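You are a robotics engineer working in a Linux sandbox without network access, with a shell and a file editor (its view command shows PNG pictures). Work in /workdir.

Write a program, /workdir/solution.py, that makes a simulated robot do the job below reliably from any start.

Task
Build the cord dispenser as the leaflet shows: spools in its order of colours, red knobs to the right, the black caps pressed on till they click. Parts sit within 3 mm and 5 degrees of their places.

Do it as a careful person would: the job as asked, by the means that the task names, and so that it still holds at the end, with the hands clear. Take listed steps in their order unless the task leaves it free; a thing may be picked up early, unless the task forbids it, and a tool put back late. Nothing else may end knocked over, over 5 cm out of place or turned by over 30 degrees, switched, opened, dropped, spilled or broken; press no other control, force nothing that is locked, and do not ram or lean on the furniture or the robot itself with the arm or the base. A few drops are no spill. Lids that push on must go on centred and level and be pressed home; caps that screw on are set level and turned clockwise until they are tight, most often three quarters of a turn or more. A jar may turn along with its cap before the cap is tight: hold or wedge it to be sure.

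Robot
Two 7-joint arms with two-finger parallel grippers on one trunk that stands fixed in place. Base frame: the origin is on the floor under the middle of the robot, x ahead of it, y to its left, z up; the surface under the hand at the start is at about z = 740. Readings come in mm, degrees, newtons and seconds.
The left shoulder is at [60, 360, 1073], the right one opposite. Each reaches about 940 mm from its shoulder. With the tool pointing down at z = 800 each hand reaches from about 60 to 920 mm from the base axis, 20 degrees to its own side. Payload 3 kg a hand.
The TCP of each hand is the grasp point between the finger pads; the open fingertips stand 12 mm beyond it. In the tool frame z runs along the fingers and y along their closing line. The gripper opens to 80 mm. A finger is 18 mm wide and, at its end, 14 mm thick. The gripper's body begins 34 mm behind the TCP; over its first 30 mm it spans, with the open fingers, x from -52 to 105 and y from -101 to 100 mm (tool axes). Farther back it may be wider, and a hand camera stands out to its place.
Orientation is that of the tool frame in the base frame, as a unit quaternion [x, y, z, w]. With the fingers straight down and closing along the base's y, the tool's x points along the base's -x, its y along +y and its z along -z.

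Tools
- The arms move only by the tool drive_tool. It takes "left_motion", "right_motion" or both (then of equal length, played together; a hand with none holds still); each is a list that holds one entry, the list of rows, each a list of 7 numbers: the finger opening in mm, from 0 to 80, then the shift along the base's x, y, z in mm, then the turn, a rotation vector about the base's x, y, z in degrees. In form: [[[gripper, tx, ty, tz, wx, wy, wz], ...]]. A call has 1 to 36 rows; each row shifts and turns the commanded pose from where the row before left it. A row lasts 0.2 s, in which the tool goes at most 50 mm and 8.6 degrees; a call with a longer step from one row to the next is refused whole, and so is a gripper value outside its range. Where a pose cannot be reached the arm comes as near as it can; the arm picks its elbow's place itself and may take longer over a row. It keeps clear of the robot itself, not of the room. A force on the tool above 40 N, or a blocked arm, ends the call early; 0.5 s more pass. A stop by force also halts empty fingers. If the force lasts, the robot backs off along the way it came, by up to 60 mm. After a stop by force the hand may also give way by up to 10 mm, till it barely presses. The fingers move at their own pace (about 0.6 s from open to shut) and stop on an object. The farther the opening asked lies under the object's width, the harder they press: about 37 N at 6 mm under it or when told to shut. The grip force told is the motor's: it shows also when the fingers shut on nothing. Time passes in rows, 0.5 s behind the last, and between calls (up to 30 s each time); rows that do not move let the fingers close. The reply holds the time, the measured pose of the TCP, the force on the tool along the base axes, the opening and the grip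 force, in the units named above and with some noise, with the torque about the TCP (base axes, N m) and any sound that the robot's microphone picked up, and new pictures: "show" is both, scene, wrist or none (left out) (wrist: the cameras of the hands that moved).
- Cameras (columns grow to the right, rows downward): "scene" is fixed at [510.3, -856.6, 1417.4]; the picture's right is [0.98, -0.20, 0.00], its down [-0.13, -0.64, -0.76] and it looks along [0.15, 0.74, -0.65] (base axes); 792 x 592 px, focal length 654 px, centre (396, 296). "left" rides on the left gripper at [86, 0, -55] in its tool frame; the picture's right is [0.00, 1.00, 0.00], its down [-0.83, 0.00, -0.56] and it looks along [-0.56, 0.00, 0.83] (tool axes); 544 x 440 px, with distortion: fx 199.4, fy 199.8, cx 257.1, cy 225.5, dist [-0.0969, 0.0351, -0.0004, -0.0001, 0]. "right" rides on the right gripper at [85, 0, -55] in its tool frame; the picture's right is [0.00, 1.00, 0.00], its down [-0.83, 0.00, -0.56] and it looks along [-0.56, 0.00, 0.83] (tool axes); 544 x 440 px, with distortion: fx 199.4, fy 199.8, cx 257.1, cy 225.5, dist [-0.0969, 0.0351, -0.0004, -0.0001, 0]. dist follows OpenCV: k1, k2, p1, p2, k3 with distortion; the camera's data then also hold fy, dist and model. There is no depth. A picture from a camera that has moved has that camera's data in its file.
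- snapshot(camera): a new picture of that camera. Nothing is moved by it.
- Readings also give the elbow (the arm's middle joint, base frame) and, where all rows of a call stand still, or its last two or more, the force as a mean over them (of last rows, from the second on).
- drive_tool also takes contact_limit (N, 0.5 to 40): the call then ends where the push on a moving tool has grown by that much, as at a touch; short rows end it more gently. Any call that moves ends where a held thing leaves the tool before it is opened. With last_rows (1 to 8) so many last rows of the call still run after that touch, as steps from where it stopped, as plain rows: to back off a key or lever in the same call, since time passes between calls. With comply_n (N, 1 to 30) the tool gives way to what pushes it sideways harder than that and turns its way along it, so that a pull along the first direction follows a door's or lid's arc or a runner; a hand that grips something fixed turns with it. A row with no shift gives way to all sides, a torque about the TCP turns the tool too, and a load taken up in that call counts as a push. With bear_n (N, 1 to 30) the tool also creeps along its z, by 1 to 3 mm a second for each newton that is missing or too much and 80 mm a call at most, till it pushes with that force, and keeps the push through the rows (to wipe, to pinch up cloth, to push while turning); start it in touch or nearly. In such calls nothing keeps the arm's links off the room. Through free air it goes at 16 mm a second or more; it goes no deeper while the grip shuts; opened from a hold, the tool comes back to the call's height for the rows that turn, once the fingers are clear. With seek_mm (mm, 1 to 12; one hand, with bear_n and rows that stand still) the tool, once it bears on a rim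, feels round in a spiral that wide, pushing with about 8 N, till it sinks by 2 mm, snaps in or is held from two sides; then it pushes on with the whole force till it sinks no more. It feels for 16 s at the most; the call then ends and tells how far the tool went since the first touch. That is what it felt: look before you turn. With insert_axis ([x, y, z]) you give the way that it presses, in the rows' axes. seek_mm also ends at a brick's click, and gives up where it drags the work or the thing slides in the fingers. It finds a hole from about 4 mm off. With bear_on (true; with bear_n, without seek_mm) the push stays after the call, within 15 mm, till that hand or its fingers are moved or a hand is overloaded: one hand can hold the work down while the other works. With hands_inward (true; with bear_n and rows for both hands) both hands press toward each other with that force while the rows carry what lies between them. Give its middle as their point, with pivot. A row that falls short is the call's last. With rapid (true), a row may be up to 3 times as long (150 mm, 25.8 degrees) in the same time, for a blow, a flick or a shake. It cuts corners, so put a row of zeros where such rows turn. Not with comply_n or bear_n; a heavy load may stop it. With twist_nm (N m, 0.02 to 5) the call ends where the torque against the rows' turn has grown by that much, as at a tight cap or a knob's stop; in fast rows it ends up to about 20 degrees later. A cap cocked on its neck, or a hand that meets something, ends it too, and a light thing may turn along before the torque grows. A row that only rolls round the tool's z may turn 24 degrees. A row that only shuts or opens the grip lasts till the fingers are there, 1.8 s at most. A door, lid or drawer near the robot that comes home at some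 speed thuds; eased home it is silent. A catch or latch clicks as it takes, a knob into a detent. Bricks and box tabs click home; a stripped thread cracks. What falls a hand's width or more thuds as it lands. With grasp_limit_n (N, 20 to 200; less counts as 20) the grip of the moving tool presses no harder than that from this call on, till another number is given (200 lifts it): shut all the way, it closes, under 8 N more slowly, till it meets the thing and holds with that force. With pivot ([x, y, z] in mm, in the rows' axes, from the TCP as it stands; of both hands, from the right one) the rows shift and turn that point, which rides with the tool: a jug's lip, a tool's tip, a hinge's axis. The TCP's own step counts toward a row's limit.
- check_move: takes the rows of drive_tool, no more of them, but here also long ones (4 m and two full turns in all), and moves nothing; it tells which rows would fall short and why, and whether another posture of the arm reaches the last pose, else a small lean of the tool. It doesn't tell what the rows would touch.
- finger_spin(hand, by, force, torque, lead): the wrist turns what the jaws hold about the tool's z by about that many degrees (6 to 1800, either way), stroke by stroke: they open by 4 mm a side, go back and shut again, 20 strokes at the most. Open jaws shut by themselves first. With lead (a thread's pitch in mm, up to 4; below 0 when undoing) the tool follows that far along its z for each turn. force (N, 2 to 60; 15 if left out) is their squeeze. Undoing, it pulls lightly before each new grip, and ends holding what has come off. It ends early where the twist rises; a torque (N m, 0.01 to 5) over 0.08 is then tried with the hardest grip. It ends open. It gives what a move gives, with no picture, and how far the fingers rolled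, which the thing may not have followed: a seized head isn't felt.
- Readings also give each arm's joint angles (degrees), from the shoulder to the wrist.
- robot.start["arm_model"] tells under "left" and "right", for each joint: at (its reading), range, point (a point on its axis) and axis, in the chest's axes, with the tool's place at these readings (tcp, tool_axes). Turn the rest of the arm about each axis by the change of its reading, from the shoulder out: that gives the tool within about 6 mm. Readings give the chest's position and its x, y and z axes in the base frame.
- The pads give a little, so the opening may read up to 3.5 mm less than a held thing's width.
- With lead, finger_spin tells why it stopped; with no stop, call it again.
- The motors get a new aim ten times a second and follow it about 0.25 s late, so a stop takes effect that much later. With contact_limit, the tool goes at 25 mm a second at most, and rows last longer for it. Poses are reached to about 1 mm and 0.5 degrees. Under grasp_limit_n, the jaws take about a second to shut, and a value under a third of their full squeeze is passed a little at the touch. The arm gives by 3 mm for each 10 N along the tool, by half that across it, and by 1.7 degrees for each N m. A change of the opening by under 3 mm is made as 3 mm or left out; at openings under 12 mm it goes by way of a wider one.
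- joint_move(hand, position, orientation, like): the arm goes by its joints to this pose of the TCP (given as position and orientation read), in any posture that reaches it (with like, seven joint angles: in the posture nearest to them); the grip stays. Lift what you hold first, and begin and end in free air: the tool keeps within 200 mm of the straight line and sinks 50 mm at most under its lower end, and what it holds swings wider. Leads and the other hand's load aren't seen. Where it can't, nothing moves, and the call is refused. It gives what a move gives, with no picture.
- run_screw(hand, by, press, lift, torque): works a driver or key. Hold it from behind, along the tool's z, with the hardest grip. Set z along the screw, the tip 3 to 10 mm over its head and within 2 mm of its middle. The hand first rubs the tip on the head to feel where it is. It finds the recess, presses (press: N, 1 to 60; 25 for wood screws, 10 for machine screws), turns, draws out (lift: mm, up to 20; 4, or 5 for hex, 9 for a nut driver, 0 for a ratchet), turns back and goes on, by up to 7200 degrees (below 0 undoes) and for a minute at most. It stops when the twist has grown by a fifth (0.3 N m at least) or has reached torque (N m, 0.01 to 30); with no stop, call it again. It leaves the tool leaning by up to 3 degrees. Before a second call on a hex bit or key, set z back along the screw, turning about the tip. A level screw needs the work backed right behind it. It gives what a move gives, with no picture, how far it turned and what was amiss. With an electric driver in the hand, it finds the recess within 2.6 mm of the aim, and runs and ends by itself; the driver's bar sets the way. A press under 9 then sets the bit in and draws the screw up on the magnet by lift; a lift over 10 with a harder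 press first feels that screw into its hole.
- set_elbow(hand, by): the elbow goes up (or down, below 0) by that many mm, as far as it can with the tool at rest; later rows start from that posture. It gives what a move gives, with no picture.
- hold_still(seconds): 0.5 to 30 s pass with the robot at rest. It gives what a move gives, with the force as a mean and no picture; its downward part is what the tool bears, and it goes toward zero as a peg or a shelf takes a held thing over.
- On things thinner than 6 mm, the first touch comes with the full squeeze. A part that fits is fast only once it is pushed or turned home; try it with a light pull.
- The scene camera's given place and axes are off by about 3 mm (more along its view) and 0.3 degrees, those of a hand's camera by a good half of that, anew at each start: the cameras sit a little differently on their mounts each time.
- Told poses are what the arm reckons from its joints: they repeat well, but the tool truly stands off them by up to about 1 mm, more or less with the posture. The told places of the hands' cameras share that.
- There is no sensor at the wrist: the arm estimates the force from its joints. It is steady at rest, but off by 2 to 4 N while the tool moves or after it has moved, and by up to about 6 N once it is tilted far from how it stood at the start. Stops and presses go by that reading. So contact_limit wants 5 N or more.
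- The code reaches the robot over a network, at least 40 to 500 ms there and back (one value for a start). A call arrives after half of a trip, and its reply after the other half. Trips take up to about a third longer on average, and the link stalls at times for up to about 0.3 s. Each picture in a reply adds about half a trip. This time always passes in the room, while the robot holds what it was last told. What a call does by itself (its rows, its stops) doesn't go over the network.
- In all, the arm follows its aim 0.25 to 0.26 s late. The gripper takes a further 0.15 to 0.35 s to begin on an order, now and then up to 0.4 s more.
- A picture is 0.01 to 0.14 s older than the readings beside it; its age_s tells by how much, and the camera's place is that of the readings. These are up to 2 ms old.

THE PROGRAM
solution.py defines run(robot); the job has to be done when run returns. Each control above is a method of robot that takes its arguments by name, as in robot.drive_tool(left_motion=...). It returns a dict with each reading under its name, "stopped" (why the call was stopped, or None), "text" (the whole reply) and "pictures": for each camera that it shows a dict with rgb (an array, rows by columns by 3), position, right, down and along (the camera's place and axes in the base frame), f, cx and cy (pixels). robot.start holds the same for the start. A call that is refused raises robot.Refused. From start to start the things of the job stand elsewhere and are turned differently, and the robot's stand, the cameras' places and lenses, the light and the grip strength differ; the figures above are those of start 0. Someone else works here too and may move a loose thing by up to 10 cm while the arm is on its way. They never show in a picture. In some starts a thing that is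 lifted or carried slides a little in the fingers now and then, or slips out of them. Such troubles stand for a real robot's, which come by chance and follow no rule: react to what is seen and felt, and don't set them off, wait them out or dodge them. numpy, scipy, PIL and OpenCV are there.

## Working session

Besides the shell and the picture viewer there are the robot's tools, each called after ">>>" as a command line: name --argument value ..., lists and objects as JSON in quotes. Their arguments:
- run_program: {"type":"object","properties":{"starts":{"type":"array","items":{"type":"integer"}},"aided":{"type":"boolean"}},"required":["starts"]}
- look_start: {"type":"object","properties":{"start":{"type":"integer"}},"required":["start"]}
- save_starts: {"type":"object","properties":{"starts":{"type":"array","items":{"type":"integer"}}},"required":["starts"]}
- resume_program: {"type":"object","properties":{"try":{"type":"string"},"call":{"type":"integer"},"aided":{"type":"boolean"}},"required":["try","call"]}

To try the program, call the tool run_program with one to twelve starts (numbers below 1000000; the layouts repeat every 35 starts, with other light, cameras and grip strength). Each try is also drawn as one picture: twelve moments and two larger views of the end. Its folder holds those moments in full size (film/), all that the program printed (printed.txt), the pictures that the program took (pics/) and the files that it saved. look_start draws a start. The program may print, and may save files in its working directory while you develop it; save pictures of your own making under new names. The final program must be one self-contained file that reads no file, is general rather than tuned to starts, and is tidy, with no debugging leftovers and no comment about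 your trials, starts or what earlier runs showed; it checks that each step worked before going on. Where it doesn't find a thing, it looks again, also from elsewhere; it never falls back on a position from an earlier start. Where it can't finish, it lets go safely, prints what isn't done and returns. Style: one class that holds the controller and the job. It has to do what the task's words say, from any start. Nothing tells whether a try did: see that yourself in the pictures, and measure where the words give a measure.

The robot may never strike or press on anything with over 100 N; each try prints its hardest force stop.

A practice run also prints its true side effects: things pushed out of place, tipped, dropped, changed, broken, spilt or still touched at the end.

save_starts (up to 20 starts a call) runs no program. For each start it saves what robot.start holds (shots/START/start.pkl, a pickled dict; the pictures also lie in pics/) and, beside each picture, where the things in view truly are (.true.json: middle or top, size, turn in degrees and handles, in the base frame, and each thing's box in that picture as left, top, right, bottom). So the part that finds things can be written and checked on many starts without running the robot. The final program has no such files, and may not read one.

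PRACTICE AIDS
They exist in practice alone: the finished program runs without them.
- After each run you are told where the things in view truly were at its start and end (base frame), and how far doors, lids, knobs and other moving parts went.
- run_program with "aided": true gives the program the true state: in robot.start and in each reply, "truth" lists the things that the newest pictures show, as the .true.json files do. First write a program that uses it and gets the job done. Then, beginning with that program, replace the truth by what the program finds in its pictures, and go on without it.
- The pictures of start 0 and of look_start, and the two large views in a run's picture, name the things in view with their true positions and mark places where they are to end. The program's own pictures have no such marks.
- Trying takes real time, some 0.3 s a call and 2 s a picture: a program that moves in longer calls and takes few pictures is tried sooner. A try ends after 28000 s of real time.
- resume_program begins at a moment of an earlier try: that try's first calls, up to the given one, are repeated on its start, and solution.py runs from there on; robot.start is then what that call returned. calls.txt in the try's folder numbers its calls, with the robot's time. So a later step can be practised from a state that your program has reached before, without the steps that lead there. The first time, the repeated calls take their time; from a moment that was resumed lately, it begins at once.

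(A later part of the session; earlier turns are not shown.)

```bash
cd /workdir; cat dev/see.py
```

```text
from contextlib import suppress
from itertools import combinations, islice, permutations, product
from core import *

# ------------------------------------------------------------ finding things

TABLE = 740.0
BOARD_TOP = TABLE + 8
SPOOL_CRADLE_LEVEL = TABLE + 25.3
ROD_CRADLE_LEVEL = TABLE + 26.6
PLINTH_TOP = TABLE + PLINTH_HEIGHT
SPOOL_BOARD_HALF = np.array([82.0, 122.0])
ROD_BOARD_HALF = np.array([105.0, 122.0])
LEAFLET_X = 980.0
WORKPLACE = np.array([[440.0, -760.0], [1000.0, 400.0]])


def darkness(view):
    return -np.log(view.light.mean(2) + 0.01)


def warmth(view):
    return 3 * np.log((view.light[..., 0] + 0.01) / (view.light[..., 2] + 0.01))


def slope_map(views, channel, top, foot, grain):
    """The workplace from above: how the channel changes along x and along y, no edge counting for more than a clear one.

    A thing that stands out in the channel shows its far edges at the height of its top and its near ones at its foot.
    """
    xs, ys = (np.arange(low, high, grain) for low, high in WORKPLACE.T)
    total, count = np.zeros((len(xs), len(ys), 2), np.float32), np.zeros((len(xs), len(ys), 1), np.float32)
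    for view in views:
        image = channel(view).astype(np.float32)
        for level, side in ((top, 1), (foot, -1)):
            points = np.stack([*np.meshgrid(xs, ys, indexing="ij"), np.full((len(xs), len(ys)), level)], -1)
            slopes = np.stack(np.gradient(cv2.GaussianBlur(sample(image, project(view, points)), (0, 0), 1.0)), -1)
            back = unit(view.eye - points)
            weight = cv2.erode(in_sight(view, points).astype(np.uint8), np.ones((5, 5), np.uint8))[..., None] * back[..., 2:] ** 4
            fits = side * (slopes * back[..., :2]).sum(-1, keepdims=True) > 0
            total += weight * fits * slopes / (np.linalg.norm(slopes, axis=-1, keepdims=True) + 0.08)
            count += weight / 2
    return total / (count + 0.02)


def find_rectangles(views, half, channel, levels, headings, count=1, grain=2.0):
    """The level rectangles of this size that stand out most in the channel, as poses of their tops; levels are those of top and foot."""
    slopes = slope_map(views, channel, *levels, grain)
    reach = int(np.hypot(*half) / grain) + 3
    grid = np.stack(np.meshgrid(*[np.arange(-reach, reach + 1) * grain] * 2, indexing="ij"), -1)
    scores = []
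    for heading in headings:
        inside = np.clip((half - np.abs(grid @ axes_of(heading)[:2, :2])).min(-1) / (2 * grain) + 0.5, 0, 1)
        scores.append(sum(cv2.filter2D(slopes[..., k], -1, np.gradient(inside, axis=k).astype(np.float32),
                                       borderType=cv2.BORDER_CONSTANT) for k in (0, 1)))
    scores, found = np.array(scores) * grain / (4 * half.sum()), []
    for _ in range(count):
        turn, i, j = np.unravel_index(scores.argmax(), scores.shape)
        found.append((pose_at((*WORKPLACE[0] + grain * np.array([i, j]), levels[0]), headings[turn]), scores.max()))
        scores[:, max(i - 8, 0):i + 9, max(j - 8, 0):j + 9] = -1
    return found


def find_table_edge(views, grain=2.0):
    """The table's near edge, as a pose on it whose x points into the table."""
    slopes = slope_map(views, lambda view: warmth(view) - darkness(view) / 2, TABLE, TABLE, grain)[..., 0]
    ys, xs = np.arange(-500.0, 250.0, 5), np.arange(WORKPLACE[0, 0], 700, grain)
    lines = [(x, heading) for x in xs for heading in np.arange(-8, 8.1, 0.5)]
    cells = np.array([np.c_[ys, x - ys * np.tan(np.radians(heading))] for x, heading in lines])
    scores = sample(slopes, (cells - WORKPLACE[0, ::-1]) / grain).mean(1)
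    x, heading = lines[scores.argmax()]
    return pose_at((x, 0, TABLE), heading)


# ---------------------------------------------------------- coloured things

# Hue, how far it may be off, and the least saturation.
TINTS = {"red": (0, 13, 0.48), "orange": (24, 8, 0.66), "yellow": (49, 9, 0.56),
         "green": (118, 30, 0.38), "blue": (224, 18, 0.45), "purple": (275, 20, 0.36)}


def ramp(values, width):
    return np.clip(values / width + 0.5, 0, 1)


def tinted(view, colour):
    """For each pixel how surely it has this colour, from 0 to 1."""
    if colour not in view.tints:
        hue, saturation, value = cv2.split(cv2.cvtColor(cv2.GaussianBlur(view.rgb, (0, 0), 0.7), cv2.COLOR_RGB2HSV))
        if colour == "black":
            value = value / cv2.blur(cv2.dilate(cv2.medianBlur(value, 5), np.ones((31, 31), np.uint8)), (41, 41))
            view.tints[colour] = ramp(0.36 + 0.26 * ramp(0.33 - saturation, 0.15) - value, 0.3)
        else:
            middle, play, least = TINTS[colour]
            view.tints[colour] = (ramp(play - np.abs(wrap(hue - middle)), play) * ramp(saturation - least, 0.3)
                                  * ramp(value - 0.06, 0.04))
    return view.tints[colour]


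def patches(view, colour):
    """The middle and the hull of each solid patch of this colour."""
    mask = cv2.morphologyEx((tinted(view, colour) > 0.45).astype(np.uint8), cv2.MORPH_OPEN, np.ones((2, 2), np.uint8))
    found = []
    for rim in cv2.findContours(mask, cv2.RETR_EXTERNAL, cv2.CHAIN_APPROX_NONE)[0]:
        hull, (left, top, width, height) = cv2.convexHull(rim)[:, 0], cv2.boundingRect(rim)
        inside = cv2.fillConvexPoly(np.zeros((height, width), np.uint8), hull - [left, top], 1) > 0
        solid = mask[top:top + height, left:left + width][inside].mean() > (0.7 if colour == "black" else 0.45)
        if solid and cv2.contourArea(hull) > 3:
            found.append((np.array(cv2.minAreaRect(hull)[0]) - 0.5, hull.astype(np.float32)))
    return found


def find_blobs(view, colour, level):
    """The place and the width of each patch of this colour, taken to lie at the given height."""
    blobs = []
    for middle, hull in patches(view, colour):
        place = ground(view, middle, level)[0]
        area = cv2.contourArea(ground(view, hull, level)[:, :2].astype(np.float32))
        if in_sight(view, place):
            blobs.append((place, np.sqrt(area * unit(view.eye - place)[2])))
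    return blobs


def chroma(view, colour):
    """How strongly each pixel leans to this colour's hue; unlike tinted, it changes evenly across an edge."""
    red, green, blue = cv2.split(cv2.GaussianBlur(view.rgb, (0, 0), 0.6))
    hue = np.radians(TINTS[colour][0])
    lean = (red - (green + blue) / 2) * np.cos(hue) + 0.866 * (green - blue) * np.sin(hue)
    return (1.5 * lean / (np.maximum(np.maximum(red, green), blue) + 0.1)).astype(np.float32)


def redness(view):
    red, green, blue = cv2.split(cv2.GaussianBlur(view.rgb, (0, 0), 0.6))
    return 1.2 * (red - 2 * green + blue) / (red + 0.25)


def rod_tint(view):
    """High on a red knob and on a steel shaft, which is cooler than the wood and the table round it."""
    return 2 * np.maximum(redness(view) - 0.15, 0) - np.minimum(warmth(view), 2.5) / 3


def shaft_heading(views, knob):
    """The way in which a shaft leads off from this place, and how clearly it does."""
    headings, scores = np.arange(-180.0, 180.0, 1.0), 0
    along = np.stack([np.cos(np.radians(headings)), np.sin(np.radians(headings)), np.full(len(headings), -0.015)], 1)[:, None]
    line = knob + along * np.arange(16.0, 172.0, 4)[:, None]
    for view in views:
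        image, aside = cv2.GaussianBlur(rod_tint(view), (0, 0), 1.0), 8 * unit(np.cross(along, view.eye - line))
        middle, one, other = (sample(image, project(view, line + k * aside)) for k in (0, 1, -1))
        stands_out = np.clip((middle - np.maximum(one, other)) / 0.1, 0, 1)
        scores = scores + (stands_out * in_sight(view, line)).mean(1) / len(views)
    return headings[scores.argmax()], scores.max()


def hollowness(view, cap, end):
    """How much darker than its rim the middle of this end of a cap is: near 0 at the closed end."""
    turn = np.arange(24) * np.pi / 12
    discs = np.array([[(8.5 * end, r * np.cos(a), r * np.sin(a)) for a in turn] for r in (1.5, 3.0, 4.5, 6.0)])
    value = sample(view.rgb.max(2), project(view, point_on(cap, discs)))
    return 1 - np.percentile(value[:3], 15) / np.percentile(value[2:], 70)


def read_leaflet(view):
    """The colours of the back row and of the front row, from left to right, in the leaflet's picture from above; and its y."""
    spots = {}
    for colour in TINTS:
        rays = np.array([ray_through(view, middle)[0] for middle, _ in patches(view, colour)]).reshape(-1, 3)
        upright = view.eye + rays * (LEAFLET_X - view.eye[0]) / np.maximum(rays[:, :1], 0.05)
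        spots[colour] = (upright[:, 1:] * [-1, 1])[upright[:, 2] > TABLE - 20]
    if not all(map(len, spots.values())):
        return None
    grid = np.array([(column, row, 1) for row in (1, 0) for column in range(3)], float)
    orders, best = np.array(list(permutations(range(6)))), (0.12, None)
    for seed in spots["purple"]:
        near = [group[np.argsort(np.linalg.norm(group - seed, axis=1))[:count]]
                for group, count in zip(spots.values(), (3, 2, 2, 1, 1, 1))]
        for six in product(*near):
            points = np.array(six)[orders]
            frames = np.linalg.pinv(grid) @ points
            across, up = frames[:, 0], frames[:, 1]
            square = (across[:, 0] > 4 * np.abs(across[:, 1])) & (up[:, 1] > 2 * np.abs(up[:, 0]))
            miss = np.where(square, np.abs(grid @ frames - points).max((1, 2)) / (np.abs(across[:, 0]) + 1e-6), 9)
            if miss.min() < best[0]:
                best = miss.min(), (np.array(list(spots))[orders[miss.argmin()]].reshape(2, 3).tolist(), -np.mean(six, 0)[0])
    return best[1]


# ------------------------------------------------------------ measuring parts
# Each measure takes the views, the part and a guess of its pose, and gives its pose and how well that fits.

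def best_of(fits):
    return max(fits, key=lambda result: result[1])


def blob_near(view, part, place):
    """The place of the patch of the part's colour and size that lies nearest to this place, at its height."""
    places = [spot for spot, width in find_blobs(view, part.colour, place[2]) if 0.6 < width / part.kind.blob < 1.35]
    return min(places, key=lambda spot: distance(spot, place), default=None)


def blob_centre(views, part, place):
    """Where the views' rays to the part's patch meet."""
    spots = [blob_near(view, part, place) for view in views]
    if any(spot is None or distance(spot, place) > 35 for spot in spots):
        return None
    across = [np.eye(3) - np.outer(way, way) for way in (unit(spot - view.eye) for spot, view in zip(spots, views))]
    return np.linalg.solve(sum(across) + 0.002 * np.eye(3), sum(a @ spot for a, spot in zip(across, spots)) + 0.002 * place)


def measure_cylinder(views, part, guess, outline):
    centre = blob_centre(views, part, guess[:3])
    if centre is None:
        return guess, 0.0
    pitches, spread = ((0, 35, -35), [6, 6, 6, 25, 8, 0]) if len(views) > 1 else ((0,), [6, 6, 0, 25, 0, 0])
    turns = [guess[3:5], (0, 90), *product((0, 45, 90, 135), pitches)]
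    return best_of(fit(views, outline, pose_at(centre, *turn), spread, lambda view: tinted(view, part.colour), swell=0.7)
                   for turn in turns)


def at_rest(pose):
    """A cylinder that is found nearly lying or nearly standing is just that."""
    way = axes_of(*pose[3:])[:, 0]
    heading, pitch = np.degrees([np.arctan2(way[1], way[0]), np.arcsin(np.clip(way[2], -1, 1))])
    return pose_at(pose[:3], heading, 0 if abs(pitch) < 7 else np.copysign(90, pitch) if abs(pitch) > 80 else pitch)


def measure_spool(views, part, guess):
    pose, score = measure_cylinder(views, part, guess, spool_outline)
    pose = at_rest(pose)
    cradled = abs(pose[2] - SPOOL_CRADLE_LEVEL) < 4 and not pose[4]
    if cradled:
        pose[2] = SPOOL_CRADLE_LEVEL
    spread = [3, 3, 0 if cradled or len(views) == 1 else 3, 5, 0, 0]
    return fit(views, spool_outline, pose, spread, lambda view: chroma(view, part.colour), (4, 3, 2), 0.7)[0], score


def coverage(view, colour, pose, half, radius):
    """How much of the side of a cylinder here has this colour; None if too little of it is in sight."""
    eye = point_in(pose, view.eye)
    angles = np.arctan2(eye[2], eye[1]) + np.linspace(-1, 1, 9)
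    points = point_on(pose, [(x, radius * np.cos(a), radius * np.sin(a)) for x in np.linspace(-half, half, 9) for a in angles])
    points = points[in_sight(view, points)]
    return sample(tinted(view, colour), project(view, points)).mean() if len(points) > 45 else None


def measure_cap(views, part, guess):
    rough = measure_cylinder(views, part, guess, lambda pose, view: cylinder_outline(pose, view, 7.4, 9.6))
    fine = fit(views, lambda pose, view: button_outline(pose, view, 1), at_rest(rough[0]), [2, 2, 2, 6, 3, 0], None, (4, 3, 2), 0.5)
    pose, score = fine if fine[1] > 0.6 else rough
    black = min(sample(tinted(view, "black"), project(view, point_on(pose, 5 * np.vstack([np.eye(3), -np.eye(3)])))).mean() for view in views)
    return at_rest(pose), score * min(black / 0.7, 1) * (rough[1] > 0)


def measure_knob(views, guess):
    return fit(views, button_outline, guess, [5, 5, 5 * (len(views) > 1), 0, 0, 0], redness, swell=0.5)


def on_line(rod, knob):
    """Whether a rod with its knob here has its tip in its holes."""
    if rod.goal is None:
        return False
    x, y, z = point_in(rod.goal, knob)
    return -166 < x < 8 and abs(y) < 4 - x / 25 and -4 + x / 16 < z < 4


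def measure_rod(views, part, guess):
    centre = blob_centre(views, part, guess[:3])
    if centre is None:
        return guess, 0.0
    knob, score = measure_knob(views, pose_at(centre, guess[3]))
    if on_line(part, knob[:3]):
        return measure_knob(views, pose_at(knob[:3], part.goal[3]))
    heading, clearness = shaft_heading(views, centre)
    knob, score = measure_knob(views, pose_at(centre, heading))
    pose, _ = best_of(fit(views, shaft_outline, knob + [0, 0, 0, 0, pitch, 0], [0, 0, 0, 3, 3, 0], rod_tint, swell=0.3)
                      for pitch in (0, -4, 4))
    if len(views) == 1 or abs(pose[2] - ROD_CRADLE_LEVEL) < 2 and abs(pose[4]) < 2:
        pose[[2, 4]] = ROD_CRADLE_LEVEL, 0
    return pose, score * (clearness > 0.35)


def find_holes(view, count=12):
    """The pixels of the small spots that are most clearly darker than light wood all round them."""
    red, _, blue = cv2.split(cv2.GaussianBlur(view.rgb, (0, 0), 0.9))
    rings = [cv2.circle(np.zeros((19, 19), np.uint8), (9, 9), radius, 1) for radius in (5, 8)]
    around = np.max([cv2.erode(red, ring) for ring in rings], 0)
    depth = (1 - red / (around + 0.01)) * (around > 0.4 * np.median(red)) * (cv2.blur(red - 1.2 * blue, (15, 15)) > 0)
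    depth = cv2.GaussianBlur(np.maximum(depth, 0), (0, 0), 1.5)
    rows, columns = np.nonzero((depth == cv2.dilate(depth, np.ones((9, 9), np.uint8))) & (depth > 0.04))
    return np.c_[columns, rows][np.argsort(-depth[rows, columns])[:count]]


def cheeks_by_holes(view):
    """The poses at which a cheek would show its holes at two of the view's dark spots."""
    levels = np.arange(TABLE + 4, TABLE + 75)
    for pair, pitch in product(combinations(ray_through(view, find_holes(view)), 2), (0, -12, 12)):
        ends = [view.eye + ray * ((levels + side * ROW_Y * np.sin(np.radians(pitch)) - view.eye[2]) / min(ray[2], -0.02))[:, None]
                for ray, side in zip(pair, (-1, 1))]
        miss = np.abs(np.linalg.norm(ends[1] - ends[0], axis=1) - 2 * ROW_Y)
        one, two = (end[miss.argmin()] for end in ends)
        heading = np.degrees(np.arctan2(*(two - one)[1::-1]))
        for roll in range(-90, 90, 10) if miss.min() < 1.5 else ():
            face = compose(pose_at((one + two) / 2, heading, pitch), pose_at((0, 0, 0), 0, 0, roll))
            pose = compose(face, pose_at(-np.copysign(CHEEK_HALF[1], point_in(face, view.eye)[1]) * Y))
            if abs(unit(point_in(pose, view.eye))[1]) > 0.2 and -6 < heights(boxes_at(pose, CHEEK.shape))[0] - TABLE < 50:
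                yield pose


def cheek_support(views, pose, width):
    """The share of a cheek's outline that has a clear edge within so many pixels, times that of its face that has one hue."""
    shares = []
    for view in views:
        outline = cheek_outline(pose, view)
        outline = outline[(outline[:, 10] > 0) & in_sight(view, outline[:, :3])]
        face = point_on(pose, CHEEK_FACE_GRID * [1, np.sign(point_in(pose, view.eye)[1]), 1])
        face = face[in_sight(view, face) & (face[:, 2] > pose[2] - 13)]
        if len(outline) < 30 or len(face) < 10:
            continue
        hues = np.diff(np.log(sample(view.light, project(view, face)) + 0.01))
        plain = np.mean(np.abs(hues - np.median(hues, 0)).max(1) < 0.15)
        shares.append(plain * np.clip(find_edges(view, view.light, outline, width, 0.015)[2] / 0.08, 0, 1).mean())
    return sum(shares) / len(views)


def fit_cheek(views, start, spread):
    def changed(numbers):
        return pose_from(start[:3] + numbers[:3], axes_of(*numbers[3:]) @ axes_of(*start[3:]), start[3])

    pose = changed(fit(views, lambda numbers, view: cheek_outline(changed(numbers), view), np.zeros(6), spread)[0])
    return pose, cheek_support(views, pose, 1.0)


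def squared(pose):
    """A box that is found nearly square to the table is just that."""
    axes = axes_of(*pose[3:])
    nearest = np.abs(axes[2]).argmax()
    lean = np.degrees(np.cross(axes[:, nearest] * np.sign(axes[2, nearest]), Z))
    return pose_from(pose[:3], turned(lean) @ axes, pose[3]) if np.linalg.norm(lean) < 3 else pose


def seek_cheeks(views, known, poses, width, count):
    """Measures cheeks, other than the known ones, at the likeliest of these poses, taken to be right within so many pixels."""
    def new(pose):
        return all(distance(pose, taken) > 15 for taken in known)

    poses = sorted(filter(new, poses), key=lambda pose: -cheek_support(views, pose, width))[:count]
    return [(squared(pose), score - 0.05) for pose, score in (fit_cheek(views, pose, [6] * 6) for pose in poses) if new(pose)]


def measure_cheek(views, guess, known):
    """Seeks a cheek at the guess, else lying anyhow where its holes show, else upright near the guess."""
    pose, score = best_of(fit_cheek(views, compose(guess, pose_at((0, aside, 0), turn)), [5, 5, 0, 3, 0, 0])
                          for aside in (0, -5, 5) for turn in (0, -3, 3))
    fits = [(pose, score), *seek_cheeks(views, [], [pose], 2.5, 1)]
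    if best_of(fits)[1] < 0.7:
        fits += seek_cheeks(views, known, [pose for view in views for pose in cheeks_by_holes(view)], 2.5, 10)
    if best_of(fits)[1] < 0.7:
        foot = pose_at((*guess[:2], TABLE), guess[3])
        grid = product((-20, 0, 20), range(-64, 65, 8), (31, 39, 64), range(-36, 37, 6))
        fits += seek_cheeks(views, known, [compose(foot, pose_at(place, turn)) for *place, turn in grid], 5, 15)
    return best_of(fits)


def measure_slide(view, part, gripped):
    """How a held cheek or rod now sits in the fingers, in which it may have sunk and tipped since it was gripped."""
    down = -axes_of(*view.hand[3:])[2] * [1, 0, 1]

    def held(numbers):
        sunk, tipped, ahead, aside, askew = numbers
        return compose(pose_at(sunk * down + ahead * np.cross(Y, down) + aside * Y, askew, tipped), gripped)

    def model(numbers, view):
        pose = compose(view.hand, held(numbers))
        if part.kind is CHEEK:
            return cheek_outline(pose, view, np.inf)
        return np.vstack([button_outline(pose, view), shaft_outline(pose, view)])

    channel, sinks, tips = (None, (0, 5, 10, 15, 20), (0, -6, 6)) if part.kind is CHEEK else (rod_tint, (0, 4), (0, -2, 2, 4, 7, 11, 16))
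    fits = [fit([view], model, [sunk, tipped, 0, 0, 0], [3, 2, 0.5, 0.7, 0.5], channel, (6, 4, 3, 2), 0.3)
            for sunk, tipped in product(sinks, tips)]
    (sunk, tipped, _, aside, askew), score = max(fits, key=lambda found: found[1] - 0.004 * np.abs(found[0][:2]).sum())
    if part.kind is CHEEK:
        return held([sunk * (abs(sunk) > 3.5), tipped * (abs(tipped) > 5), 0, 0, 0]), score
    slid = max(abs(sunk), abs(sunk + ROD_TIP * np.radians(tipped))) > 3
    return held([sunk * slid, tipped * slid, 0, aside, askew]), score


# --------------------------------------------------------------------- parts

def grasp(place, heading, pitch, width, penalty=0.0, give=0.0):
    """A hand's pose in a part's frame, with the part's width between the pads and what the grasp is worth to avoid.

    A part that is gripped askew may turn in the shutting fingers and so become narrower by give.
    """
    return Record(pose=pose_at(place, heading, pitch), width=width, penalty=penalty, give=give)


def slanted(rise, heading, pitch, *rest):
    return grasp(axes_of(heading, pitch) @ (rise * Z), heading, pitch, *rest)


def over_cheek(along, pitch):
    """A grasp across the width of a cheek that lies flat, the fingertips just clear of the table."""
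    rise = 12.3 * np.cos(np.radians(pitch)) + 9.3 * np.sin(np.radians(abs(pitch))) - 3.8
    return Record(pose=relative(pose_at((0, 0, 0), 0, 0, 90), pose_at((along, 0, rise), 0, pitch)), width=61, penalty=5 * (not along), give=0)


ROLLS = [axes_of(0, 0, roll) for roll in (*range(-8, 9, 2), *range(10, 351, 5))]

# turns leave a part looking the same; rests are the height, pitch and roll at which it stays put on the table.
SPOOL = Record(
    shape=[((0, 0, 0), (22, 14.5, 9)), ((0, 0, 0), (22, 9, 14.5))], blob=29, measure=measure_spool,
    rests=[(14.5, 0, 0), (22.3, 90, 0)],
    turns=np.array([flip @ roll for flip in (axes_of(0), axes_of(180)) for roll in ROLLS]),
    grasps=[slanted(7.5, 0, 0, 28, 0), slanted(4, 90, 0, 44, 12), *(slanted(9, 0, pitch, 28, 5) for pitch in (-20, 20)),
            *(slanted(7, 0, pitch, 28, 15) for pitch in (-90, -60, -45, -30, 30, 45, 60))],
    spare_grasps=[slanted(11, 90, 0, 44, 20), slanted(18, 0, -90, 28, 20),
                  *(grasp((x, 0, 9), 0, pitch, 28, 20) for x in (-13, 13) for pitch in (0, -25, 25)),
                  *(grasp((x, 0, 9), 0, 0, 29, 45) for x in (-22, 22))])
CAP = Record(
    shape=[((0, 0, 0), (9, 10, 10))], blob=19, measure=measure_cap, rests=[(10, 0, 0), (13.2, 30, 0), (13.2, -30, 0)],
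    turns=np.array(ROLLS),
    grasps=[grasp((-1, 0, 8.3), 0, 0, 20), grasp((-1, 0, 8.3), 180, 0, 20, 15),
            *(slanted(10, heading, pitch, 20, 10) for heading in (0, 180) for pitch in (-45, 45))],
    spare_grasps=[*(slanted(8.3, heading, 0, 18, 15) for heading in (-90, 90)),
                  *(slanted(9, heading, pitch, 20, 15) for heading in (0, 180) for pitch in (-90, -20, 20)),
                  *(slanted(9, heading, pitch, 26, 45, 8) for heading in range(0, 360, 15) if heading % 90 for pitch in (0, -20))])
ROD = Record(
    shape=[((0, 0, 0), (9, 10, 10)), ((94, 0, 0), (85, 3.5, 3.5))], blob=19, measure=measure_rod, rests=[(10, -2.1, 0)],
    turns=np.array(ROLLS),
    grasps=[grasp((-7, 0, 3), 180, -50, 20), grasp((-7, 0, 3.5), 180, -42, 20, 25), grasp((0, 0, 5), 180, -10, 20, 40)],
    spare_grasps=[grasp((-5, 0, 7.5), 180, -50, 20), grasp((0, 0, 8), 0, 0, 20, 10),
                  *(grasp((x, 0, 7), heading, 0, 7, 10) for x in (45, 75, 105, 130) for heading in (0, 180))])
CHEEK = Record(
    shape=[((0, 0, 0), CHEEK_HALF)], rests=[(30.5, 0, 0), (50, 90, 0), (4.5, 0, 90)],
    turns=np.array([axes_of(heading, pitch) for heading in (0, 180) for pitch in (0, 180)]),
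    grasps=[grasp((0, 0, 11), 0, 8, 9), grasp((0, 0, 15), 0, 20, 9, 5), grasp((0, 0, 29), 0, 0, 9, 40)],
    spare_grasps=[grasp((28, 0, 14), 0, -45, 9, 30), grasp((-28, 0, 14), 0, 45, 9, 30),
                  *(grasp((x, 0, 22), 0, pitch, 9, 20) for x in (-30, 30) for pitch in (-20, 0, 20)),
                  *(over_cheek(x, pitch) for x, pitch in ((0, 0), (0, -20), (0, 20), (32, 0), (-32, 0), (-32, 20), (32, -36), (32, -48)))])
```

```bash
cd /workdir; sed -n 1,400p dev/job.py
```

```text
from see import *

# --------------------------------------------------------------------- hands

SHOULDERS = {"left": np.array([60.0, 360.0, 1073.0]), "right": np.array([60.0, -360.0, 1073.0])}
PARKING = {"left": pose_at((520, 430, 1000)), "right": pose_at((520, -500, 1000))}
SIDES = {"left": -1, "right": 1}
REACH = 704.0
FINGER_ROOM = 10.0


def other(hand):
    return HANDS[hand == "left"]


def stretch(hand, pose):
    """How far the arm has to stretch for this pose, to be compared with REACH."""
    up = axes_of(*pose[3:])[:, 2]
    wrist = pose[:3] + 207 * up - SHOULDERS[hand]
    return np.hypot(np.linalg.norm(np.cross(wrist, up)) - 88, wrist @ up)


def bearing(hand, place):
    way = place[:2] - SHOULDERS[hand][:2]
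    return np.degrees(np.arctan2(way[1], way[0]))


def wrist_turn(hand, pose):
    """How far from the middle of its range the wrist stands in this pose."""
    axes = axes_of(*pose[3:])
    forearm = (unit((pose[:3] + 207 * axes[:, 2] - SHOULDERS[hand]) * [1, 1, 0]) - 0.55 * Z) @ axes
    return wrap(-np.degrees(np.arctan2(forearm[1], forearm[0])) - 45 * SIDES[hand])


def unwound(hand, start, pose):
    """The pose, its heading counted so that the turn from start keeps the wrist within its range."""
    heading = start[3] + bearing(hand, pose) - bearing(hand, start) + wrist_turn(hand, pose) - wrist_turn(hand, start)
    return np.r_[pose[:3], heading + wrap(pose[3] - heading), pose[4:]]


def hand_shape(opening):
    """Palm, camera, back, wrist and fingers."""
    shape = [((0, 0, 74), (28, 103, 42)), ((-68, 0, 80), (43, 18, 35)), ((40, 0, 80), (14, 20, 34)), ((0, 0, 185), (52, 52, 70))]
    for side in (-1, 1):
        shape += [((0, side * (opening / 2 + 7), -2), (9.3, 7.5, 10.3)), ((0, side * (opening / 2 + 15), 21), (9.3, 12, 13))]
    return shape


def way_out(pose):
    """The way nearest to straight up along which open fingers can leave what they stand round."""
    closing = axes_of(*pose[3:])[:, 1]
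    return unit(Z - closing * closing[2])


# ----------------------------------------------------------------------- job

SPOOL_PITCH = 45.9
SPOOL_LENGTH = 44.6
AXIS_HEIGHT = 13.9
CHEEK_FACE = SLOT_X + CHEEK_HALF[1]
KNOB_X = CHEEK_FACE + 1.8 + 9
CAP_DEPTH = 10.0
CLICK = 4.0
TRIES = 8
HOLDERS = [pose_at((x, 55, 33.2), 90) for x in (-40, 40)]
SPOOL_BOARD_SHAPE = [((0, 0, -4), (*SPOOL_BOARD_HALF + 3, 4))]
ROD_BOARD_SHAPE = [((0, 0, -4), (*ROD_BOARD_HALF + 3, 4)), *(((*holder[:2], 9), (12, 58, 9)) for holder in HOLDERS)]
VERGES = [((200, 680, 0), (400, 200, 40)), ((200, -695, -20), (400, 200, 20))]
PLINTH_SHAPE = [((0, 0, -PLINTH_HEIGHT / 2), (*PLINTH_HALF, PLINTH_HEIGHT / 2))]
AROUND = np.array([(0, 0), (0, 1), (0, -1), (1, 0), (-1, 0), (1, 1), (-1, -1), (-1, 1), (1, -1), (0, 2), (0, -2)])


class Setback(Exception):
    """Something did not go as it should; the step can be tried again."""


def new_part(name, kind, colour=None):
    """seat is where it belongs and local where it is, both in the plinth's frame; local is None while it is elsewhere."""
    return Record(name=name, kind=kind, colour=colour, pose=None, lost=True, rough=True, seat=None, goal=None, local=None,
                  untouched=True, cradle=None, bad_grasps=[], clicked=False, last_push=5.5)


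def holds(hand, part, poses, grip, roll=9.0):
    """All ways for the hand, gripping the part so and rolled by less than roll, to reach it at these poses."""
    frames = axes_of(*poses[0][3:]) @ part.kind.turns @ axes_of(*grip[3:])
    for turn in part.kind.turns[(np.abs(frames[:, 2, 1]) < np.sin(np.radians(roll))) & (frames[:, 2, 2] > 0.33)]:
        way = [pose_from(pose[:3] + axes @ grip[:3], axes @ axes_of(*grip[3:]))
               for pose in poses for axes in [axes_of(*pose[3:]) @ turn]]
        if all(stretch(hand, hold) < REACH and abs(wrist_turn(hand, hold)) < 150 for hold in way):
            yield way


def best_hold(hand, part, poses, grip, opening, obstacles, coming=None, roll=9.0):
    """The cost and the hand's pose, at the first of these poses of the part, of the best hold that is free at them all."""
    def failures(hold):
        return sum(distance(hold, bad) < 8 and angle_between(hold, bad) < 25 for bad in part.bad_grasps)

    def cost(way):
        hold = way[0]
        turn = 0 if coming is None else abs(unwound(hand, coming, hold)[3] - coming[3])
        return abs(hold[4]) / 2 + abs(hold[5]) + abs(wrist_turn(hand, hold)) / 25 + turn / 15 + 30 * failures(hold)

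    for way in sorted(holds(hand, part, poses, grip, roll), key=cost):
        if failures(way[0]) < 2 and not any(overlap(boxes_at(hold, hand_shape(opening)), obstacles) for hold in way):
            return cost(way), way[0]
    return None


def settled(part, rest):
    """Where a part comes to lie that is let go at this pose: one that is aslant tips down."""
    if not 10 < abs(rest[4]) < 80:
        return rest
    height, pitch, roll = part.kind.rests[0]
    return pose_at((*rest[:2], TABLE + height), rest[3], pitch, roll)


class Assembler:
    """Builds the cord dispenser."""

    def __init__(self, robot):
        self.robot, self.reading = robot, robot.start
        self.aim = {hand: np.zeros(6) for hand in HANDS}
        self.opening = {hand: 80.0 for hand in HANDS}
        self.gains, self.mount, self.calibrated = {}, {}, set()
        self.table = self.spool_board = self.rod_board = self.plinth = self.leaflet = self.load = None
        self.plinth_seen_by, self.clicks = None, 0
        self.cheeks = [new_part(f"the {side} cheek", CHEEK) for side in ("right", "left")]
        self.spools = {colour: new_part(f"the {colour} spool", SPOOL, colour) for colour in TINTS}
        self.rods = [new_part(f"the {rank} rod", ROD, "red") for rank in ("first", "second")]
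        self.caps = [new_part(f"the {rank} cap", CAP, "black") for rank in ("first", "second")]
        self.parts = [*self.cheeks, *self.spools.values(), *self.rods, *self.caps]
        for cheek, side in zip(self.cheeks, (1, -1)):
            cheek.seat = pose_at((side * SLOT_X, 0, 13.7), 90)
        for hand in HANDS:
            self.aim[hand] = self.measured(hand)
            self.find_mount(hand)

    # ------------------------------------------------------------- the steps

    def build(self):
        steps = [("find the parts", self.find_parts), ("read the leaflet", self.read_order),
                 ("set the right cheek", self.set_cheek, self.cheeks[0]), ("bring the plinth within reach", self.bring_plinth),
                 ("set the left cheek", self.set_cheek, self.cheeks[1]),
                 *[("lay the back row of spools", self.lay_row, 1), ("lay the front row of spools", self.lay_row, -1)],
                 *((f"thread {rod.name}", self.set_rod, rod) for rod in self.rods),
                 *((f"press on {cap.name}", self.set_cap, cap, rod) for cap, rod in zip(self.caps, self.rods)),
                 *((f"centre {rod.name}", self.centre_rod, rod) for rod in self.rods),
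                 ("check the cheeks and the spools", self.finish)]
        for number, (name, step, *arguments) in enumerate(steps):
            try:
                self.persist(step, *arguments)
            except Setback as trouble:
                print(f"Could not {name}: {trouble}. Not done: " + "; ".join(step[0] for step in steps[number:]) + ".")
                break
        else:
            print("The cord dispenser is built.")
        self.recover()
        for hand in HANDS:
            self.park(hand)

    def persist(self, step, *arguments):
        for remaining in reversed(range(TRIES)):
            try:
                return step(*arguments)
            except Setback:
                if not remaining:
                    raise
                self.recover()

    def recover(self):
        """Sets down what is still held, and lifts the hands clear."""
        with suppress(Setback):
            if self.load:
                self.set_down(self.load.origin)
        for hand in HANDS:
            with suppress(Setback):
                if self.load and self.load.hand == hand:
                    self.drive_on(hand, -80 * Z, feel=8)
                    self.lose()
                if self.opening[hand] == 0 and self.reading[hand + "_grip_width"] > 4:
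                    self.grip(hand, self.reading[hand + "_grip_width"] + FINGER_ROOM)
                self.drive_on(hand, max(880 - self.aim[hand][2], 0) * Z, speed=12)
        self.plinth_seen_by = None

    def find_parts(self):
        for attempt in range(3):
            views = self.survey(attempt)
            for part in self.parts:
                if part.lost:
                    self.place_roughly(part, views)
            if not any(part.lost for part in self.parts):
                break

    def read_order(self):
        for ahead, aside in ((720, -90), (680, 0), (740, -170), (640, -90), (700, 90)):
            found = read_leaflet(self.look_from("right", pose_at((ahead, self.plinth[1] + aside, 915), 0, 28)))
            if found:
                break
        else:
            raise Setback("the leaflet's picture from above is not to be seen")
        rows, panel = found
        self.leaflet = compose(self.table, pose_at((365, panel + 115 - self.table[1], 0), 0, -30))
        for colours, row in zip(rows, (1, -1)):
            for colour, column in zip(colours, (-1, 0, 1)):
                self.spools[colour].seat = pose_at((column * SPOOL_PITCH, row * ROW_Y, 14.5))
        self.move_plinth(self.plinth)

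    def set_cheek(self, cheek):
        if cheek.local is not None and self.cheek_stands(cheek, self.see_plinth("right", again=True)):
            return
        self.see_plinth("right")
        hand = self.fetch(cheek, ("right", "left"), [cheek.seat])
        self.arrive(hand, lambda: shifted(self.holding_at(cheek.goal), 45 * Z))
        self.ease_in(hand, self.holding_at(cheek.goal))
        self.let_go(cheek.goal, cheek.seat)
        if not self.cheek_stands(cheek, self.see_plinth("right", again=True)):
            raise Setback("the cheek does not stand in its slot")

    def ease_in(self, hand, seated):
        """Lowers a cheek into its slot, trying further along if it stays on the rim."""
        for along in (0, -1.5, 1.5, -3, 3):
            target = shifted(seated, along * axes_of(seated[3])[:, 0])
            self.settle(hand, shifted(target, 19 * Z), speed=8)
            self.move(hand, shifted(target, 9 * Z), speed=2, rest=1)
            if self.wiggle_down(hand, target, 11):
                home = self.measured(hand)
                home[2] = seated[2] - 3.5
                return self.move(hand, home, speed=3, rest=2)
        raise Setback("the cheek does not go into the slot")

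    def wiggle_down(self, hand, target, height):
        """Leads the pressing hand round in small circles until it has sunk to this height above the target."""
        for radius in (1.0, 1.5, 2.0):
            if self.measured(hand)[2] < target[2] + height:
                break
            centre = shifted(self.aim[hand], (target - self.measured(hand))[:3] * [0.5, 0.5, 0])
            self.move(hand, *(centre + radius * np.array([np.cos(a), np.sin(a), 0, 0.4 * np.sin(2 * a), 0, 0])
                              for a in np.arange(8) * np.pi / 4), centre, rest=1)
        return self.measured(hand)[2] < target[2] + height

    def bring_plinth(self):
        """Slides the plinth to where the left hand reaches all its places."""
        for _ in range(3):
            site = self.plinth_site()
            if self.strain(self.plinth) < self.strain(site) + 5 and abs(self.plinth[3] - site[3]) < 5:
                return
            self.slide_plinth(site)

    def slide_plinth(self, site):
        """Takes the plinth by its right cheek and slides it toward the site."""
        cheek = self.cheeks[0]
        self.see_plinth("right")
        plan = self.plan(cheek, [], ("right",), tight=True)
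        if not plan:
            return
        self.arrive("right", lambda: shifted(compose(cheek.pose, relative(plan.start, plan.pose)), 55 * Z))
        if distance(cheek.pose, plan.start) > 2:
            return
        self.close_on(cheek, plan)
        grip = relative(self.plinth, shifted(self.aim["right"], -4 * Z))
        site = shifted(site, 4 * unit(site[:3] - self.plinth[:3]))
        count = int(distance(site, self.plinth) / 15 + abs(site[3] - self.plinth[3]) / 5) + 1
        try:
            self.move("right", *(compose(self.plinth + (site - self.plinth) * k / count, grip) for k in range(count + 1)),
                      speed=8, spin=2, rest=2)
        finally:
            self.move_plinth(pose_at((*compose(self.measured("right"), inverse(grip))[:2], PLINTH_TOP), site[3]))
            self.plinth_seen_by = None
        self.open_and_leave("right", plan.grasp.width)
        if any(rod.local is not None for rod in self.rods):
            self.see_plinth("right")
        else:
            self.set_cheek(cheek)

    def lay_row(self, row):
        """Lays the spools of a row, first those at the cheeks; each look at the plinth checks those that lie there."""
        spools = [spool for spool in self.spools.values() if spool.seat[1] * row > 0]
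        for _ in range(8):
            self.see_plinth(self.plinth_seen_by or "left")
            waiting = [spool for spool in spools if spool.local is None or abs(spool.local[0] - spool.seat[0]) > 2.8]
            if not waiting:
                return
            waiting = [spool for spool in waiting if spool.seat[0]] or waiting
            self.set_spool(min(waiting, key=lambda spool: (spool.local is None, spool.lost or stretch("left", pose_at(spool.pose[:3])))))
        raise Setback("the spools do not stay in their places")

    def set_spool(self, spool):
        """Lowers the spool where its row has room, and slides it up to the cheek or the neighbour."""
        def laid(x):
            return self.holding_at(compose(self.plinth, pose_at((x, *spool.seat[1:3]))))

        self.bring_plinth()
        self.see_plinth("left")
        hand = self.fetch(spool, ("left", "right"), [spool.seat])
        self.arrive(hand, lambda: shifted(laid(self.room_for(spool)[0]), 50 * Z))
        entry, place = self.room_for(spool)
        for along in (0, -1.2, 1.2, -2.4, 2.4):
            target = laid(entry + along)
            self.settle(hand, shifted(target, 35 * Z), speed=8)
            if self.move(hand, shifted(target, 23 * Z), speed=2, feel=6):
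                self.move(hand, target, feel=8, rest=2)
            sunk = self.measured(hand)[2] - target[2]
            if sunk < 12:
                break
        else:
            self.drive_on(hand, 20 * Z, speed=8)
            mates = [mate for mate in self.row_mates(spool) if not self.has_rod(mate)]
            if mates:
                min(mates, key=lambda mate: abs(mate.local[0] - spool.seat[0]) - abs(mate.seat[0] - spool.seat[0])).local = None
            raise Setback("the spool does not go down into its place")
        if entry != place:
            self.move(hand, shifted(laid(place), max(sunk, 0) * Z), speed=2, rest=1)
        local = pose_at((place, *spool.seat[1:3]))
        self.let_go(compose(self.plinth, local), local)
        self.see_plinth(hand, again=True)

    def row_mates(self, spool):
        return [mate for mate in self.spools.values() if mate is not spool and mate.local is not None and mate.seat[1] == spool.seat[1]]

    def has_rod(self, spool):
        return any(rod.local is not None and rod.seat[1] == spool.seat[1] for rod in self.rods)

    def room_for(self, spool):
        """Where along its row to lower the spool, and where to leave it."""
        x, wall = spool.seat[0], SLOT_X - CHEEK_HALF[1] + SPOOL_LENGTH / 2
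        walls = np.array([-wall, wall, *(mate.local[0] for mate in self.row_mates(spool))])
        low, high = walls[walls < x].max() + SPOOL_LENGTH, walls[walls > x].min() - SPOOL_LENGTH
        if high - low < 10:
            return (low + high) / 2, (low + high) / 2
        side = 1 if x - low < high - x else -1
        place = np.clip((low if side > 0 else high) + 0.3 * side, x - 1, x + 1)
        return place + 3.5 * side, place

    def set_rod(self, rod):
        self.bring_plinth()
        if rod.seat is None:
            self.choose_row(rod)
        if rod.lost or not self.threaded(rod):
            for row in (1, -1):
                self.lay_row(row)
            self.see_plinth("right")
            self.locate(rod)
        if not self.threaded(rod):
            outside = shifted(rod.seat, (ROD_TIP + 28) * X)
            self.fetch(rod, ("right",), [rod.seat, outside], located=True)
            self.back_plinth(rod)
            self.note_slide(self.travel("right", self.holding_at(compose(self.plinth, outside)), together=True, show=True))
            self.settle("right", self.holding_at(compose(self.plinth, outside)))
            self.thread(rod, outside[0])
        self.centre_rod(rod, 3.0)

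    def choose_row(self, rod):
        """Gives the rod a free row into which the hand can lead it without meeting the other rod."""
        taken = [mate.seat[1] for mate in self.rods if mate.seat is not None]
        seats = [pose_at((KNOB_X, y, AXIS_HEIGHT), 180) for y in (ROW_Y, -ROW_Y) if y not in taken]
        lying = [mate.pose for mate in self.rods if mate is not rod and not mate.lost and mate.local is None]
        rod.seat = max(seats, key=lambda seat: min(
            (abs(point_in(pose, point_on(self.plinth, seat[:3] + ROD_TIP * X))[1]) for pose in lying), default=0))
        self.move_plinth(self.plinth)

    def back_plinth(self, rod):
        """Puts the left fingers against the left cheek, above the rod's hole, so that a push does not shift the plinth."""
        place = (-CHEEK_FACE - 0.3, rod.seat[1], AXIS_HEIGHT + 18)
        above = shifted(self.finger_at("left", place, 14), 45 * Z)
        if not self.plinth_stays(self.travel("left", above, together=True, opening=0, show=True)):
            self.see_plinth("left", again=True)
        self.put_finger("left", place)

    def thread(self, rod, start):
        """Leads the held rod to its seat. Where its tip meets something, it feels round for the hole; the first hole is then its pivot."""
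        def rod_at(x, offset, swing=(0, 0)):
            pivot = pose_at((SLOT_X, *rod.seat[1:3] + offset), 180 + swing[0], swing[1])
            return self.holding_at(compose(self.plinth, compose(pivot, pose_at((SLOT_X - x) * X))), self.aim["right"])

        def knob_x():
            return point_in(self.plinth, compose(self.measured("right"), self.load.held)[:3])[0]

        def feel_in(end, trials, slack):
            for number, trial in enumerate(trials):
                if number:
                    x = min(knob_x() + 5, start)
                    self.move("right", rod_at(x, *trials[number - 1]), rod_at(x, *trial), speed=3, rest=1)
                if self.move("right", rod_at(end, *trial), feel=9, rest=2) or knob_x() < end + slack:
                    return trial[0]
            raise Setback("the rod does not go through")

        offset, entered = np.zeros(2), CHEEK_FACE + ROD_TIP - 14
        try:
            if start > entered:
                offset = feel_in(entered, [(2.5 * step,) for step in AROUND], 5)
            feel_in(KNOB_X, [(offset, 0.9 * step) for step in AROUND], 2.5)
        except Setback:
            if self.load:
                self.move("right", rod_at(knob_x(), offset), rod_at(KNOB_X + ROD_TIP + 15, offset), speed=4)
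            raise
        self.let_go(rod.goal, rod.seat)

    def centre_rod(self, rod, leeway=1.2):
        """Sees that the rod is in its holes, and slides it along until its knob stands where it should."""
        for _ in range(4):
```

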